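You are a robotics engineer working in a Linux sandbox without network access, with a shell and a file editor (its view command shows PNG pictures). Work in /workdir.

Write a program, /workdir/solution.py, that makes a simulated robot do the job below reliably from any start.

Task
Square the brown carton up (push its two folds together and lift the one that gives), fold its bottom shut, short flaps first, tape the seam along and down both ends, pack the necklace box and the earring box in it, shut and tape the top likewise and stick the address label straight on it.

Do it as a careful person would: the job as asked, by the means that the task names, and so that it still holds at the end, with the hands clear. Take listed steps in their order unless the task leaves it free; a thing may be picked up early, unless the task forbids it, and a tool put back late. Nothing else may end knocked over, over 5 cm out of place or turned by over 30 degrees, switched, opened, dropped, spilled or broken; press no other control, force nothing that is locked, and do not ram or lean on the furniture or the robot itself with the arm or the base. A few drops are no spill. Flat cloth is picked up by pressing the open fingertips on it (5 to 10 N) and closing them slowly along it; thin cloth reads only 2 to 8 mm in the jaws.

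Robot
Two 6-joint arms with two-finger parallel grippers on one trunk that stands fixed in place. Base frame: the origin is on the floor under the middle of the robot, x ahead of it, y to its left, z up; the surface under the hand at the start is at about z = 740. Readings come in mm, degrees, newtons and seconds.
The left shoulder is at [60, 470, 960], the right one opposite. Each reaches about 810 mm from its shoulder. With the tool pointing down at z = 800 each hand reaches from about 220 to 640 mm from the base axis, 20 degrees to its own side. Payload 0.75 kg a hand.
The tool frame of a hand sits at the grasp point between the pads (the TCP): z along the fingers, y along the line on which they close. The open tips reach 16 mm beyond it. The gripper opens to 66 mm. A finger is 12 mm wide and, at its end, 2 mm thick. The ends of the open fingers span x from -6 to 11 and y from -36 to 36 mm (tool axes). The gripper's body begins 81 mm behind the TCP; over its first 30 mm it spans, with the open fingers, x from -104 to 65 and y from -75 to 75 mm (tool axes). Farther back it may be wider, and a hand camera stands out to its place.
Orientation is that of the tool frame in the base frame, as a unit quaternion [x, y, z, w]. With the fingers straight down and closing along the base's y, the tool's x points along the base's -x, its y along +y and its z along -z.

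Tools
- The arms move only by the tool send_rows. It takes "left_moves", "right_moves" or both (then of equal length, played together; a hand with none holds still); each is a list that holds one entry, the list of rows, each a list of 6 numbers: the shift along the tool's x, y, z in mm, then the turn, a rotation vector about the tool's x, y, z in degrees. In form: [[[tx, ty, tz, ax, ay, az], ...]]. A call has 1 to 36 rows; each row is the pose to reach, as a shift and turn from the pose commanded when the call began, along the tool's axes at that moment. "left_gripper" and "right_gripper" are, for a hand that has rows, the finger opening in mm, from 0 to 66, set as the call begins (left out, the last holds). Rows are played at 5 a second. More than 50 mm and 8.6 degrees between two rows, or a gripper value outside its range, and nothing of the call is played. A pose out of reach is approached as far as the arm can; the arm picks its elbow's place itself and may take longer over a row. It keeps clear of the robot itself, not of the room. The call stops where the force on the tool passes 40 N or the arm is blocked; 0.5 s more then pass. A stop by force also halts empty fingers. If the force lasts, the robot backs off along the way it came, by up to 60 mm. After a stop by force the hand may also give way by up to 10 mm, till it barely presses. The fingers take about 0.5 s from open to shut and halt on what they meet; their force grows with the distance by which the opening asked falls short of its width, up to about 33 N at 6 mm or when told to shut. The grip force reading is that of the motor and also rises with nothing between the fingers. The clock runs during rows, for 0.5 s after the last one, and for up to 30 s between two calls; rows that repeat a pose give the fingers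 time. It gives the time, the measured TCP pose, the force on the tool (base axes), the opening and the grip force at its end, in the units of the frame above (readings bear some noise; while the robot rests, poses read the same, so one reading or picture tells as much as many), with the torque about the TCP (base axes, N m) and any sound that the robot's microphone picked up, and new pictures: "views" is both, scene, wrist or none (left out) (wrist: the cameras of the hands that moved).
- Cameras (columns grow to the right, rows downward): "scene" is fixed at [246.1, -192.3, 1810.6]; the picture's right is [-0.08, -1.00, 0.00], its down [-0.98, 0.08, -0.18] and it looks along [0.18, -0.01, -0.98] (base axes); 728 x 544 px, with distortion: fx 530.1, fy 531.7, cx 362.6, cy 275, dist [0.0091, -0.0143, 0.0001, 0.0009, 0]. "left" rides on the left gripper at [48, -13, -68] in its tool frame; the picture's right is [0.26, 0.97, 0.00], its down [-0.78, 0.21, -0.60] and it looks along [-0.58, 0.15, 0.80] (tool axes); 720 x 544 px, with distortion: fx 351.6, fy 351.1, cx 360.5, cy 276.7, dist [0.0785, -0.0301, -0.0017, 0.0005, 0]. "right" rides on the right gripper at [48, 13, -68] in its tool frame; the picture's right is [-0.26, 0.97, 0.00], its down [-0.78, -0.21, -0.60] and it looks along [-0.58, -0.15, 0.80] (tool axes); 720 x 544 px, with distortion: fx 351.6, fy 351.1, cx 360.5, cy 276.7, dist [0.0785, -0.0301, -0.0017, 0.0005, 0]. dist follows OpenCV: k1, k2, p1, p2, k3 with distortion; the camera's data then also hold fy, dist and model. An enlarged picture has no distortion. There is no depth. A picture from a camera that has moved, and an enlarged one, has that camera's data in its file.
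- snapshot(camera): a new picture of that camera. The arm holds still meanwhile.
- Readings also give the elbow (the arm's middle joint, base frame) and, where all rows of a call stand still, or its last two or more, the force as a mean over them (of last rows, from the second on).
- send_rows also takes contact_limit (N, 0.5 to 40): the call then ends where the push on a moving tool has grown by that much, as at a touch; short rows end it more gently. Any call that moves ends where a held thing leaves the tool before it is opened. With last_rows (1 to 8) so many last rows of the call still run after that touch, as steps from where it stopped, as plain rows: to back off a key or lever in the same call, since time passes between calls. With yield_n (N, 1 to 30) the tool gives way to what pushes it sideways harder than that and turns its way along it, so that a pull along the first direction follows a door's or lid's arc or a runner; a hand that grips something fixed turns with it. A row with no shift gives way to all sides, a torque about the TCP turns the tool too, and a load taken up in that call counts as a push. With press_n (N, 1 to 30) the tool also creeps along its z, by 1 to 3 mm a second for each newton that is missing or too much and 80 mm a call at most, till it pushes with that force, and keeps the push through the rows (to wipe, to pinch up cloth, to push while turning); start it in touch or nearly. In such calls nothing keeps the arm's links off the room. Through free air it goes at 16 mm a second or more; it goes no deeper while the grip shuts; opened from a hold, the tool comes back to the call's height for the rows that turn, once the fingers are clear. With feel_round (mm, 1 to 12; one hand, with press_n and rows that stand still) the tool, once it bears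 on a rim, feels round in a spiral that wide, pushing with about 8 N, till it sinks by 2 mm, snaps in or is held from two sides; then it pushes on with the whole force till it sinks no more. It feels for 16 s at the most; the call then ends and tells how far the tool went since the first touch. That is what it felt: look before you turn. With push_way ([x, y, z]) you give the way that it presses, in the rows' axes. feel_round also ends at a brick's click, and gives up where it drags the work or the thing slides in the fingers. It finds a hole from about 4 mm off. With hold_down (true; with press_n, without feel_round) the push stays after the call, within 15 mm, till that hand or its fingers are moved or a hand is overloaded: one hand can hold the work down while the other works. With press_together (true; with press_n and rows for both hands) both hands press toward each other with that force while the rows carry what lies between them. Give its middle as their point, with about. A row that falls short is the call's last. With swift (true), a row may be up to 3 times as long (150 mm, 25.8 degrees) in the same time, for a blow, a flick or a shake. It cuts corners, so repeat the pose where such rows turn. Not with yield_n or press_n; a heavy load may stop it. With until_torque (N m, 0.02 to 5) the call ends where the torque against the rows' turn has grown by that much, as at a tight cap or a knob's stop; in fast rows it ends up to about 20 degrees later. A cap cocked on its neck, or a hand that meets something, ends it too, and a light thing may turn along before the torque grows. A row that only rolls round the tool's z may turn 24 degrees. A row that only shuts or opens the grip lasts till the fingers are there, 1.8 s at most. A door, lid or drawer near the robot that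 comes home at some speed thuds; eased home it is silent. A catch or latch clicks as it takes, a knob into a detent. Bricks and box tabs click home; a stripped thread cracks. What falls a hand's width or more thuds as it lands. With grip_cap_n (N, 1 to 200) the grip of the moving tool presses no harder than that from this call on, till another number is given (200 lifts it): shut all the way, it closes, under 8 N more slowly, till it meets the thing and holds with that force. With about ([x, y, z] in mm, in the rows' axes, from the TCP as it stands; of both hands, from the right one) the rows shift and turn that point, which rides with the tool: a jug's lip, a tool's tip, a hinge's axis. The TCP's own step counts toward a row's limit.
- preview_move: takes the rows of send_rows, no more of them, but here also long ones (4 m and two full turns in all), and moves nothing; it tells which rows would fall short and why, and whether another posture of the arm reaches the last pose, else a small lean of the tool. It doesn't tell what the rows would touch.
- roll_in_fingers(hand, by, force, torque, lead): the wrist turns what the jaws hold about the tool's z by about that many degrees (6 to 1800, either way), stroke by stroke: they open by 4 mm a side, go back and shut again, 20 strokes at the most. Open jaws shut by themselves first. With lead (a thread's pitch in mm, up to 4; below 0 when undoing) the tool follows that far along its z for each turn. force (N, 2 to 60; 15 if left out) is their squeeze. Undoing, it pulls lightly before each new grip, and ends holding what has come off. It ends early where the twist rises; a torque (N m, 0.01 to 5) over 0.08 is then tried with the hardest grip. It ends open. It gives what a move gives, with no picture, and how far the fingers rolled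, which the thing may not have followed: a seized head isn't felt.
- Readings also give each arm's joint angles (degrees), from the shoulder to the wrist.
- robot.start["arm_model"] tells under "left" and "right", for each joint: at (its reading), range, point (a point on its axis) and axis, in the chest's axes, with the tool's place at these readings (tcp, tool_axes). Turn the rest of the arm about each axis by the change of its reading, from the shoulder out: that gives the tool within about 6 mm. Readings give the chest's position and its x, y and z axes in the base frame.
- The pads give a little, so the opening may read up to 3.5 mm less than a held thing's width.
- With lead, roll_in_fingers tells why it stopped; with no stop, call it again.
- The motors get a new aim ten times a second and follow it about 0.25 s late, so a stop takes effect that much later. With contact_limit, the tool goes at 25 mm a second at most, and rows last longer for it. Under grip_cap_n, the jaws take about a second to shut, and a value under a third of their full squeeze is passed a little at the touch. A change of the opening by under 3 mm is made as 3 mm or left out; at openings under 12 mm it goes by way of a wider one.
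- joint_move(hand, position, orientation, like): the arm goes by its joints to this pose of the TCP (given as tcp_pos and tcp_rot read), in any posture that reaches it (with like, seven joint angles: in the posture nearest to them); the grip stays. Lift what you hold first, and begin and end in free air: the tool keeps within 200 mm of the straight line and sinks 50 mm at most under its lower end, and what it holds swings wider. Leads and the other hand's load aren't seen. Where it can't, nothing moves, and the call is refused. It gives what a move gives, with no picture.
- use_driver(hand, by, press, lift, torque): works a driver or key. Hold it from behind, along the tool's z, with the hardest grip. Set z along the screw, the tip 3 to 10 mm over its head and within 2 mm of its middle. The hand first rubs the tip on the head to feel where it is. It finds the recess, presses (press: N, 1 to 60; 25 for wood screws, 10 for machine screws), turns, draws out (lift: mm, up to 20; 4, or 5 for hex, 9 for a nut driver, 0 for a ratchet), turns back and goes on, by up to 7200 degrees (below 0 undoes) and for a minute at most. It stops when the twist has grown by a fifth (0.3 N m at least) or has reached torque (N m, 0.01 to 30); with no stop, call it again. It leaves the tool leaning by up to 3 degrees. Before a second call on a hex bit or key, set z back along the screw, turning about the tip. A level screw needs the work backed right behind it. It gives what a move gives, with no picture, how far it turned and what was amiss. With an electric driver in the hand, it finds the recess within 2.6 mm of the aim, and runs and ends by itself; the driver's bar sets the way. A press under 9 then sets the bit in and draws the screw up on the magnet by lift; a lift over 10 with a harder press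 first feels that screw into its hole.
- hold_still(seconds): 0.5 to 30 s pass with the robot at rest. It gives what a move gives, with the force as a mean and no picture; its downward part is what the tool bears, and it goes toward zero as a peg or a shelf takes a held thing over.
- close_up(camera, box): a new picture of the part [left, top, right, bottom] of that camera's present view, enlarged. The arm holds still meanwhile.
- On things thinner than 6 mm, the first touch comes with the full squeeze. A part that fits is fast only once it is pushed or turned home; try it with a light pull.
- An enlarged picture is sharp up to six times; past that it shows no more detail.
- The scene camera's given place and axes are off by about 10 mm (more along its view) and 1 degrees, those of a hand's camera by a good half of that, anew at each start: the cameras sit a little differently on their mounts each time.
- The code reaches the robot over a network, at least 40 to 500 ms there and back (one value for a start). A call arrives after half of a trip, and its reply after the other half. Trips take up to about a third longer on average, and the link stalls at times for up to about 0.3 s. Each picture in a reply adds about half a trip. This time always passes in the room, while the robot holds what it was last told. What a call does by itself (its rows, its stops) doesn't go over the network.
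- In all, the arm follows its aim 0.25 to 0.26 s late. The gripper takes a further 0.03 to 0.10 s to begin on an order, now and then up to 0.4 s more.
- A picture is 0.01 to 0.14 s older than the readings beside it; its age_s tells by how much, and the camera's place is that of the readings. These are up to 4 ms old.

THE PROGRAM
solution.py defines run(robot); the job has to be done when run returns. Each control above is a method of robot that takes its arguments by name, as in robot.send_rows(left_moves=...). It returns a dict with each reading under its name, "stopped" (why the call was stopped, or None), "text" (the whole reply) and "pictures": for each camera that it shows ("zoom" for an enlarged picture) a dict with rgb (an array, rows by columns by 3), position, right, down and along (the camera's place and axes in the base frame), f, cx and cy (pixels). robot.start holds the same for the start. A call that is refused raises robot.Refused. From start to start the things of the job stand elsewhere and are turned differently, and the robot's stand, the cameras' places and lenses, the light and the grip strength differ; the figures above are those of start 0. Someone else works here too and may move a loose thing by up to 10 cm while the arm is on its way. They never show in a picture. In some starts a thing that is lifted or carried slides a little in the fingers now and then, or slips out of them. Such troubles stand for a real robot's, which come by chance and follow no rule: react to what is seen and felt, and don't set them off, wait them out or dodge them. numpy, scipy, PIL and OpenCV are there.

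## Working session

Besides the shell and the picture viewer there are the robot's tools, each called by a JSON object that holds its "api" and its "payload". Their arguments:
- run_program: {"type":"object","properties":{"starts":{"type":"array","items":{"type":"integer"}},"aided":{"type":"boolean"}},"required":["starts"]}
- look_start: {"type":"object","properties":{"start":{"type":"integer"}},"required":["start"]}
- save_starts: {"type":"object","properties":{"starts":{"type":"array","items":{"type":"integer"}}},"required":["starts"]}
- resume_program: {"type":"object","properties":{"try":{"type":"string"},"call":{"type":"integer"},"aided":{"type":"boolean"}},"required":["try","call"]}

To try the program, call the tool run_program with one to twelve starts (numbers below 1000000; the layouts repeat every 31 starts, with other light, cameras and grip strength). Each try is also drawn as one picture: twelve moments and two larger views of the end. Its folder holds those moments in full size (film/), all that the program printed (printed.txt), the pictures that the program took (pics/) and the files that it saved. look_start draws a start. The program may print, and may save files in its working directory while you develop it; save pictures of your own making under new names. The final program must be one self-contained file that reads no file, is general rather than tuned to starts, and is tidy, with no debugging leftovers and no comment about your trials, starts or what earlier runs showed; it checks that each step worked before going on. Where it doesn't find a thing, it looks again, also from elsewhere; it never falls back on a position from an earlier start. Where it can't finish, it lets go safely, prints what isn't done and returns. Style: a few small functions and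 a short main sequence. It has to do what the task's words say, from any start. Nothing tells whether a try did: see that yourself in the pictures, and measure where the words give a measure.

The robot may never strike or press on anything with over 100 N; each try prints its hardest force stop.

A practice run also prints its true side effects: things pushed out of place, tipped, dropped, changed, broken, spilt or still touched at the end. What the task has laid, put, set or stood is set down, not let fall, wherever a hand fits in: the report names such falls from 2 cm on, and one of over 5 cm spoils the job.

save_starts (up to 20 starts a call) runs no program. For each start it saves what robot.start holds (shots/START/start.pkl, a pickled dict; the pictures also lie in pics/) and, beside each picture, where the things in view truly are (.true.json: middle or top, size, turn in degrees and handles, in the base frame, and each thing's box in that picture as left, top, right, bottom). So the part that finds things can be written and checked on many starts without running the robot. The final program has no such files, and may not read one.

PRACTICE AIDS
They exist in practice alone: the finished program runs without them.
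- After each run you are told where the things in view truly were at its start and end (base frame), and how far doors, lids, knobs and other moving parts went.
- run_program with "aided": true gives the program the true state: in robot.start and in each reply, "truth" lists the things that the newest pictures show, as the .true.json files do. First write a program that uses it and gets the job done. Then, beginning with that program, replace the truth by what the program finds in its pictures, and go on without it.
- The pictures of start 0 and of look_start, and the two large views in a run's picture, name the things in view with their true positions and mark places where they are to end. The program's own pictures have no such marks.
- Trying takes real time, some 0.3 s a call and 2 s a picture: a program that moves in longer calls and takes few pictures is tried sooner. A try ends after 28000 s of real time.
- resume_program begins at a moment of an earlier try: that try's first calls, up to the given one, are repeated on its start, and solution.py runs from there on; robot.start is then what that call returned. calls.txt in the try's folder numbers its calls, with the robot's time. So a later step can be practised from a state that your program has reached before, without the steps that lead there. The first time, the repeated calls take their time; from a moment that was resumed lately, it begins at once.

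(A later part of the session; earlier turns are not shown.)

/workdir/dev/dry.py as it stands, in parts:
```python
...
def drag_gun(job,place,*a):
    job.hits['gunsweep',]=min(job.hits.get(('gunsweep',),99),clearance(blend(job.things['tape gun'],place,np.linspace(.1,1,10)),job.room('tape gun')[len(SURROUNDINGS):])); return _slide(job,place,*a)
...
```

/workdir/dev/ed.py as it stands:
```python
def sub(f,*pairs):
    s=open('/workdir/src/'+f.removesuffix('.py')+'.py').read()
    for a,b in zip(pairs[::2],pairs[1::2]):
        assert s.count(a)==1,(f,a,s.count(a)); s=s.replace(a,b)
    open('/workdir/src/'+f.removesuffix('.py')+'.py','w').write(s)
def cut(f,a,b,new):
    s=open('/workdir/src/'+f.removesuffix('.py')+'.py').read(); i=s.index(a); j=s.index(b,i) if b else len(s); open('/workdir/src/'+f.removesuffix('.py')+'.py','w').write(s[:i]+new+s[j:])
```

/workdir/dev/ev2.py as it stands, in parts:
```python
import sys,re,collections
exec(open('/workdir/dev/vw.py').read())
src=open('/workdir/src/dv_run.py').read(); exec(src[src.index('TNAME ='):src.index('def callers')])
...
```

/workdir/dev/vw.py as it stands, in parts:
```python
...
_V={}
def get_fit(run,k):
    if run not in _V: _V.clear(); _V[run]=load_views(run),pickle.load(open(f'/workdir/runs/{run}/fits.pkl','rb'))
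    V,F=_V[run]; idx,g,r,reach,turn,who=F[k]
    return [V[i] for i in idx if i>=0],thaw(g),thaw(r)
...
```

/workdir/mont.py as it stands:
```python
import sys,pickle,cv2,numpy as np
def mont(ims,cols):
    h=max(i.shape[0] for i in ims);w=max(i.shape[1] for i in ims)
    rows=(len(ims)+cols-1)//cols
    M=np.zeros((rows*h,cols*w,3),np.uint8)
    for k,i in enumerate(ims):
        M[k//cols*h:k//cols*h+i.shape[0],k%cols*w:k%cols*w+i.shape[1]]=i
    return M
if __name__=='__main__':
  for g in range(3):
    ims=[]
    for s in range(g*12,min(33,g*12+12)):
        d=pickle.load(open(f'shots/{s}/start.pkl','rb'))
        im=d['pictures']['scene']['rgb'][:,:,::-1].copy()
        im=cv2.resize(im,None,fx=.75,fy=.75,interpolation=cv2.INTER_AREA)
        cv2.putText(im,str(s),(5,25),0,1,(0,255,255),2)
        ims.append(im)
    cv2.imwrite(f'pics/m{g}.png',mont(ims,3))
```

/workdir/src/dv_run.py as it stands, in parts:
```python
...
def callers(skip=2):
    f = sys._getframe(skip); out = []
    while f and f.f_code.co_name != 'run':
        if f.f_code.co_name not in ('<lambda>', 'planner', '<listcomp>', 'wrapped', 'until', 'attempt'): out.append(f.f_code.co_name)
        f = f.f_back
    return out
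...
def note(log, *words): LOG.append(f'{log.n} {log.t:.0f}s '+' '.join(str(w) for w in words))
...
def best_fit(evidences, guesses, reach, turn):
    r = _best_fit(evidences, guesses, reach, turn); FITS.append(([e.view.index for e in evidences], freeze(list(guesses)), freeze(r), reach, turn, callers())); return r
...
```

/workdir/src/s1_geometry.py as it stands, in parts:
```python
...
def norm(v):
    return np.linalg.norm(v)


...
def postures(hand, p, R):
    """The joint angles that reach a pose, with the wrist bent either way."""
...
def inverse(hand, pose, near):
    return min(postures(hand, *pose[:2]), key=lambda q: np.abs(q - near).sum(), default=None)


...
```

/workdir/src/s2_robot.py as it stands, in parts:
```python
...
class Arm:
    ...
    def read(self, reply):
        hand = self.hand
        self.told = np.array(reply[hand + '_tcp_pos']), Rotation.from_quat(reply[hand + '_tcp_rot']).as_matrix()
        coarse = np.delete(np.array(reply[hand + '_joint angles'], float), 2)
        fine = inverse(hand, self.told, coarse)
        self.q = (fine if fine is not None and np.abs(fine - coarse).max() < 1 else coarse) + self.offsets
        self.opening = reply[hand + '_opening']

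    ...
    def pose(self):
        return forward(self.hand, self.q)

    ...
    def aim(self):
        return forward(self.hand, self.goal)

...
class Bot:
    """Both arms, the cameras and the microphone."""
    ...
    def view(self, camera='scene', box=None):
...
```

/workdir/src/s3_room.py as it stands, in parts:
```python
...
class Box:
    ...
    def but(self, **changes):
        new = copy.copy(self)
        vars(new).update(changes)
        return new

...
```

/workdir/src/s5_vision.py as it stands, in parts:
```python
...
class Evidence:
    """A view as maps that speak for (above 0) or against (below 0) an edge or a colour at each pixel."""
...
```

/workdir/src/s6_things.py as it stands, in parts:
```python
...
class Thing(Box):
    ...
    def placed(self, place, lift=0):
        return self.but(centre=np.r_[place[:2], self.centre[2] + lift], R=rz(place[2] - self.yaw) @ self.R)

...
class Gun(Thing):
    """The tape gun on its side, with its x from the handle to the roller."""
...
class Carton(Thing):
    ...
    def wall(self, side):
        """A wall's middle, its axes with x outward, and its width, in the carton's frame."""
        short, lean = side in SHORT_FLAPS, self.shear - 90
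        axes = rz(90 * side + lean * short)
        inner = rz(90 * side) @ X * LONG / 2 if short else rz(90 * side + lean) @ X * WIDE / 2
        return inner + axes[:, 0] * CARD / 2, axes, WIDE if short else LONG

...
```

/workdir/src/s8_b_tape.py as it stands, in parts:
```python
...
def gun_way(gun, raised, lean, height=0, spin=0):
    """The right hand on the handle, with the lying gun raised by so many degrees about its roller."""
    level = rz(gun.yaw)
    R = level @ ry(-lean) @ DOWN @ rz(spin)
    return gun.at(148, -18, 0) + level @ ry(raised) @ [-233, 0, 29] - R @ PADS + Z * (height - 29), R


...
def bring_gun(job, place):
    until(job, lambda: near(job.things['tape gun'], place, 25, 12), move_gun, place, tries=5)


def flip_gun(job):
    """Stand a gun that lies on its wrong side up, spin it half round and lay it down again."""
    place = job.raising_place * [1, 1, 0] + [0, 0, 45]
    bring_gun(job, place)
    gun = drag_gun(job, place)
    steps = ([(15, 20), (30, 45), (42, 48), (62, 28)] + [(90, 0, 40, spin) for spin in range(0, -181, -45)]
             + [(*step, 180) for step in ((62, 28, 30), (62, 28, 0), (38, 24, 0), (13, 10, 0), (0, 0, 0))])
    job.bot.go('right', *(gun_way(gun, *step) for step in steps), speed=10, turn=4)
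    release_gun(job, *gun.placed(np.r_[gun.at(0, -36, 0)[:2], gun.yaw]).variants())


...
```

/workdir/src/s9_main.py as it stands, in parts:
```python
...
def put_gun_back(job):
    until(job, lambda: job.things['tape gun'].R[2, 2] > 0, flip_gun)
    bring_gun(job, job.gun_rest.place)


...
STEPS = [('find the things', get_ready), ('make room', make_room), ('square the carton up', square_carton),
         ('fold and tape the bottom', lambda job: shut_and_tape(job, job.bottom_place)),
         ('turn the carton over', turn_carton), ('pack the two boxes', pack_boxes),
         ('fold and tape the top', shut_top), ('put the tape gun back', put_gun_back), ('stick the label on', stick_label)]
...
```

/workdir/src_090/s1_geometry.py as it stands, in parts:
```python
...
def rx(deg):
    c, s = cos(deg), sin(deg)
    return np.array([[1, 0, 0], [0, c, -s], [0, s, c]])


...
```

```bash
cd /workdir && python3 - <<'E'
exec(open('dev/ed.py').read())
sub('s8_b_tape','(62, 28)] + [(90, 0, 40, spin)','(62, 28), (62, 28, 30)] + [(62, 0, 60, spin)')
E
FLIP=1 OMP_NUM_THREADS=1 python3 dev/dry.py -v 7 | cut -c1-220 | tr '\n' ' '; echo; FLIP=1 OMP_NUM_THREADS=1 python3 dev/dry.py 0 11 21 8 29 22| cut -c1-220
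```

```text
7 sq [ 465. -220.  -90.] b [395. -85. -50.] top [395. -40. -50.] t [410. -90. -86.] park staged 1 6s FAIL flip: the right hand does not reach [ 500. -405. 1027.] ['put_gun_back', 'until', 'flip_gun', 'go', 'follow']      low {} hits {'gunsweep': 3} calls 32 rows 247.0 looks 8     ('drag_gun', 'r', 28, (1, 0))     ('pick_item', 'l', 20, (0, 16))     ('set_item_down', 'l', 7, ())     ('drag_gun', 'r', 22, (1, 0))     ('drag_gun', 'r', 29, (1, 0)) 
11 sq [ 480. -129.  -85.] b [415. -85. -50.] top [415. -40. -50.] t [410. -90. -86.] park staged 1 4s FAIL flip: the right hand does not reach [ 500. -405. 1027.] ['put_gun_back', 'until', 'flip_gun', 'go', 'follow']
     low {} hits {'gunsweep': 3}
0 sq [ 465. -270.  -90.] b [395. -85. -50.] top [395. -40. -50.] t [410. -90. -86.] park staged 2 7s FAIL flip: the right hand does not reach [ 500. -405. 1027.] ['put_gun_back', 'until', 'flip_gun', 'go', 'follow']
     low {} hits {'gunsweep': 0}
8 sq [ 465. -280.  -80.] b [395. -85. -50.] top [375. -40. -50.] t [410. -90. -86.] park staged 2 10s FAIL flip: the right hand does not reach [ 500. -405. 1027.] ['put_gun_back', 'until', 'flip_gun', 'go', 'follow']
     low {} hits {'gunsweep': 0}
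29 sq [ 465. -200.  -90.] b [395. -85. -50.] top [395. -40. -50.] t [410. -90. -86.] park staged 1 3s FAIL flip: the right hand does not reach [ 500. -405. 1027.] ['put_gun_back', 'until', 'flip_gun', 'go', 'follow']
     low {} hits {}
22 sq [ 465. -200.  -90.] b [395. -85. -50.] top [395. -40. -50.] t [410. -90. -86.] park staged 1 2s FAIL flip: the right hand does not reach [ 500. -405. 1027.] ['put_gun_back', 'until', 'flip_gun', 'go', 'follow']
     low {} hits {'gunsweep': 1}
21 sq [ 450. -290.  -60.] b [ 385. -125.  -50.] top [365. -60. -50.] t [ 410. -210.  -86.] park staged 1 18s FAIL flip: the right hand does not reach [ 500. -405. 1027.] ['put_gun_back', 'until', 'flip_gun', 'go', 'follo
     low {} hits {'gunsweep': 0}
```

```bash
cd /workdir && cat > /tmp/f.py <<'E'
exec(open('/workdir/dev/vw.py').read())
for yaw in (45,20,0,-20):
  for sg in (1,-1):
    gun=Gun().but(R=rx(180)).placed((470,-460,yaw))
    steps = ([(0,0),(15, 20), (30, 45), (42, 48), (62, 28),(62,28,30)] + [(62, 0, 60, sg*spin) for spin in range(0, 181, 45)]+ [(*step, 180) for step in ((62, 28, 30), (62, 28, 0), (38, 24, 0), (13, 10, 0), (0, 0, 0))])
    q=postures('right',*gun_way(gun,0,0))[0]; out=[]
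    for s in steps:
        q=inverse('right',gun_way(gun,*s),q)
        if q is None: out.append(None); break
        out.append((round(q[4]),round(q[5])))
    print(yaw,sg,str(out).replace(' ',''))
E
python3 /tmp/f.py
```

```text
45 1 [(36,-51),(36,-83),(45,-119),(45,-111),(51,-57),(56,-55),(90,-36),(90,9),(90,53),(90,98),(90,143),(56,124),(51,121),(46,109),(38,115),(36,128)]
45 -1 [(36,-51),(36,-83),(45,-119),(45,-111),(51,-57),(56,-55),(90,-36),(90,-81),(90,-126),(89,-171),(90,143),(56,124),(51,121),(46,109),(38,115),(36,128)]
20 1 [(35,-20),(23,-42),(20,-116),(19,-101),(43,-24),(48,-23),(93,-14),(93,31),(92,76),(92,121),(92,166),(47,157),(42,155),(35,147),(32,152),(34,159)]
20 -1 [(35,-20),(23,-42),(20,-116),(19,-101),(43,-24),(48,-23),(93,-14),(92,-59),(92,-104),(92,-149),(92,166),(47,157),(42,155),(35,147),(32,152),(34,159)]
0 1 [(35,5),(20,11),(-7,-37),(-5,-76),(42,6),(47,6),(94,3),(94,48),(93,93),(93,138),(93,-177),(46,-174),(41,-174),(32,-172),(32,-173),(34,-175)]
0 -1 [(35,5),(20,11),(-7,-37),(-5,-76),(42,6),(47,6),(94,3),(94,-41),(93,-86),(93,-131),(93,-177),(46,-174),(41,-174),(32,-172),(32,-173),(34,-175)]
-20 1 [(37,29),(27,55),(27,114),(27,103),(46,34),(51,32),(94,20),(94,65),(93,110),(93,155),(93,-159),(50,-147),(45,-145),(38,-135),(35,-141),(36,-150)]
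-20 -1 [(37,29),(27,55),(27,114),(27,103),(46,34),(51,32),(94,20),(94,-24),(94,-69),(93,-114),(93,-159),(50,-147),(45,-145),(38,-135),(35,-141),(36,-150)]
```

```bash
cd /workdir && python3 - <<'E'
exec(open('dev/ed.py').read())
sub('s8_b_tape','range(0, -181, -45)','range(0, 181, 45)','''    place = job.raising_place * [1, 1, 0] + [0, 0, 45]
    bring_gun(job, place)
    gun = drag_gun(job, place)
''','''    bring_gun(job, job.raising_place)
    gun = drag_gun(job, job.raising_place)
''')
E
FLIP=1 OMP_NUM_THREADS=1 python3 dev/dry.py 0 11 21 | cut -c1-220; cat src/s4_calib.py | sed -n 1,132p; free -m; python3 - <<'E'
import tracemalloc,time
exec(open('/workdir/dev/vw.py').read())
vs,g,r=get_fit('090_start5',9); vs2,g2,_=get_fit('090_start5',8); _V.clear()
tracemalloc.start()
for v,gg,a in ((vs,g,(110,35)),(vs2,g2,(200,180))):
    tracemalloc.reset_peak(); t=time.time(); E=[Evidence(x) for x in v]; p1=tracemalloc.get_traced_memory(); tracemalloc.reset_peak(); best_fit(E,gg,*a); print([x>>20 for x in p1+tracemalloc.get_traced_memory()],time.time()-t); del E
E
```

```text
11 sq [ 480. -129.  -85.] b [415. -85. -50.] top [415. -40. -50.] t [410. -90. -86.] park staged 1 10s 
     low {} hits {'gunsweep': 0}
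0 sq [ 465. -270.  -90.] b [395. -85. -50.] top [395. -40. -50.] t [410. -90. -86.] park staged 2 13s 
     low {} hits {'gunsweep': 0}
21 sq [ 450. -290.  -60.] b [ 385. -125.  -50.] top [365. -60. -50.] t [ 410. -210.  -86.] park staged 1 20s 
     low {} hits {'gunsweep': 0}
# ---------------------------------------------------------------- calibration on the leaflet

PARKED = {'left': np.array([-10., -25, 110, 0, 90, 0]), 'right': np.array([-25., -25, 110, 0, 90, 0])}
GLANCES = {'right': [((280, -480, 1160), -50), ((470, -480, 1160), 100), ((280, 50, 1040), 150),
                     ((280, 50, 1160), 50), ((280, -80, 1040), -50)],
           'left': [((470, 120, 1040), 0), ((380, 120, 1160), -100), ((280, -150, 1160), -100),
                    ((470, -20, 940), 0), ((280, -20, 1160), 150)]}
ERROR_SPREAD = np.array([1, .6, .6, 2, 2, 3, 8, 8, 8, .5, .5] * 2 + [15, 15, 15, 1.2, 1.2, 1.2, 150, 15, .05])


def camera_mount(hand):
    s = SIDE[hand]
    return np.array([48, -13 * s, -68]), frame([-.58, .15 * s, .8], np.array([-.78, .21 * s, -.6]))


def eye_pose(hand, place, target, roll=0, dip=12):
    """Tool pose that puts the hand's camera at the place, with the target so many degrees above its axis."""
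    offset, mount = camera_mount(hand)
    R = frame(np.subtract(target, place), Z) @ rz(roll) @ rx(-dip) @ mount.T
    return place - R @ offset, R


def leaflet_axes(yaw=0, slope=30):
    return rz(yaw) @ ry(slope) @ frame(X, -Z)


def match_spots(a, b, spots):
    """Where spots of one grey picture lie in another that is nearly aligned with it."""
    def peak(before, at, after):
        return .5 * (before - after) / min(before - 2 * at + after, -1e-9)

    found = []
    for x, y in spots:
        fit = cv2.matchTemplate(b[y - 15:y + 16, x - 15:x + 16], a[y - 11:y + 12, x - 11:x + 12], cv2.TM_CCOEFF_NORMED)
        j, i = np.unravel_index(fit.argmax(), fit.shape)
        if fit[j, i] > .9 and 0 < min(i, j) and max(i, j) < 8:
            found.append([(x, y), (x + i - 4 + peak(*fit[j, i - 1:i + 2]), y + j - 4 + peak(*fit[j - 1:j + 2, i]))])
    return np.array(found, float).reshape(-1, 2, 2).transpose(1, 0, 2)


def match_leaflet(first, view, leaflet):
    """Pixels of the same spots of the leaflet in two views, or None."""
    size = np.array([760, 520])
    grid = np.dstack(np.meshgrid(*map(np.arange, size))).astype(float)

    def place(xy):
        return leaflet[0] + (xy - size / 2) @ leaflet[1][:, :2].T

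    def flat(source, xy):
        return cv2.cvtColor(source.sample(place(xy)), cv2.COLOR_RGB2GRAY)

    def mapping(here, there, within):
        H, good = cv2.findHomography(here, there, cv2.RANSAC, within) if len(here) >= 15 else (None, None)
        return (H, good.ravel() > 0) if H is not None and good.sum() >= 15 else (None, None)

    a, sift = flat(first, grid), cv2.SIFT_create(contrastThreshold=.02)
    (keys_a, marks_a), (keys_b, marks_b) = (sift.detectAndCompute(image, None) for image in (a, flat(view, grid)))
    if min(len(keys_a), len(keys_b)) < 20:
        return None
    pairs = [m for m, second in cv2.BFMatcher().knnMatch(marks_a, marks_b, 2) if m.distance < .8 * second.distance]
    H, _ = mapping(np.array([keys_a[m.queryIdx].pt for m in pairs]), np.array([keys_b[m.trainIdx].pt for m in pairs]), 2)
    spots = cv2.goodFeaturesToTrack(a, 300, .02, 9).reshape(-1, 2).astype(int)
    spots = spots[((spots >= 16) & (spots < size - 16)).all(1)]
    for _ in range(2):
        if H is None:
            return None
        b = flat(view, cv2.perspectiveTransform(grid, H))
        here, there = match_spots(*(cv2.GaussianBlur(image, (0, 0), 1) for image in (a, b)), spots)
        there = cv2.perspectiveTransform(there[None], H)[0] if len(there) else there
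        H, good = mapping(here, there, .7)
    return None if H is None else (first.pixels(place(here[good])), view.pixels(place(there[good])))


def fit_errors(first, matches, middle):
    """Joint offsets and camera errors for each camera, the leaflet's plane, and the miss that remains in pixels."""
    def errors(x):
        return {'left': (x[:6], x[6:11]), 'right': (x[11:17], x[17:22]), 'scene': (None, x[22:28])}

    def spots(x, pixels):
        normal = leaflet_axes(x[29], 30 + x[30])[:, 2]
        return first.on_plane(pixels, middle + x[28] * X, normal, first.corrected(*errors(x)[first.camera]))

    def misses(scaled):
        x = scaled * ERROR_SPREAD
        return np.concatenate([(view.pixels(spots(x, here), view.corrected(*errors(x)[view.camera])) - there).ravel()
                               for view, here, there in matches] + [scaled])

    rough = least_squares(misses, np.zeros(len(ERROR_SPREAD)), max_nfev=15)
    fit = least_squares(misses, rough.x, loss='soft_l1', f_scale=.5, max_nfev=15)
    x = fit.x * ERROR_SPREAD
    points = spots(x, np.vstack([here for _, here, _ in matches]))
    return errors(x), (np.median(points, 0), leaflet_axes(x[29], 30 + x[30])), np.median(np.abs(fit.fun))


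def calibrate(bot, aside):
    """Look at the leaflet from many postures to learn how joints and cameras truly stand. Gives its bulk."""
    leaflet, matches = (np.array([740., -200, 870]), leaflet_axes()), []

    def glance(hand, place, roll, dip=12):
        for q in postures(hand, *eye_pose(hand, place, leaflet[0], roll, dip))[:1]:
            if joint_margin(q) > 2:
                bot.swing({hand: q})
                return bot.view(hand)
        return None

    def add(view):
        match = view and match_leaflet(first, view, leaflet)
        matches.extend([(view, *match)] if match else [])

    bot.swing(PARKED)
    first = glance('right', (300, aside - 250, 1040), 0, 20)
    for hand, glances in GLANCES.items():
        for place, roll in glances:
            add(glance(hand, place, roll))
            if len(matches) == 2:
                leaflet = fit_errors(first, matches, leaflet[0])[1]
        bot.swing({hand: PARKED[hand]})
    add(bot.view('scene', bot.view().box_round(Box(*leaflet, (440, 320, 0)).skin())))
    cameras = [view.camera for view, _, _ in matches]
    if min(cameras.count('left'), cameras.count('right'), 3 * cameras.count('scene')) < 3:
        raise Trouble('the leaflet was not seen well enough to calibrate the cameras')
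    errors, leaflet, miss = fit_errors(first, matches, leaflet[0])
    if miss > .8:
        raise Trouble('the views of the leaflet do not agree')
    for hand, arm in bot.arms.items():
        change = errors[hand][0] - arm.offsets
        arm.q, arm.goal, (arm.offsets, arm.mount) = arm.q + change, arm.goal + change, errors[hand]
    bot.scene_error = errors['scene'][1]
    point, axes = leaflet
    return Box(point + axes[:, 1] * (TABLE + 133 - point[2]) / axes[2, 1], axes, (500, 305, 10))


               total        used        free      shared  buff/cache   available
Mem:            3984         355        3440          13         420        3629
Swap:              0           0           0
[21, 84, 82, 89] 5.0641090869903564
[21, 83, 62, 149] 23.818238735198975
```

```bash
cd /workdir && cat > src/dv_b1.py <<'E'
_follow = Bot.follow
def follow(self, paths, **k):
    _follow(self, paths, **k)
    if 'square_up' in callers()[:2] and 'rise' not in callers()[:2] and any(len(p[-1]) > 2 and norm(p[-1][2]) > 2 for p in paths.values()):
        self.view(); T = self.robot.last; w = T.get('left wall') or T.get('right wall') or {}
        note(self.robot, '    sq', w.get('now'), T.get('brown carton', {}).get('centre'), *(f'{h[0]}e{a.pose[0]-a.aim[0]}' for h, a in self.arms.items()))
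Bot.follow = follow
_room = STEPS[1][1]
def room_and_flip(job):
    _room(job)
    if abs(job.bot.robot.start['left_tcp_pos'][0]-FLIP_AT) < .3 and not job.retries:
        flip_gun(job); note(job.bot.robot, 'FLIPPED', job.things['tape gun'].R[2, 2]); put_gun_back(job)
STEPS[1] = (STEPS[1][0], room_and_flip)
E
python3 -c "
import pickle
print('FLIP_AT =',pickle.load(open('shots/3/start.pkl','rb'))['left_tcp_pos'][0])" >> src/dv_b1.py; tail -1 src/dv_b1.py; EXTRA=b1 ./mkr && echo ok
```

```text
FLIP_AT = 379.3
ok
```

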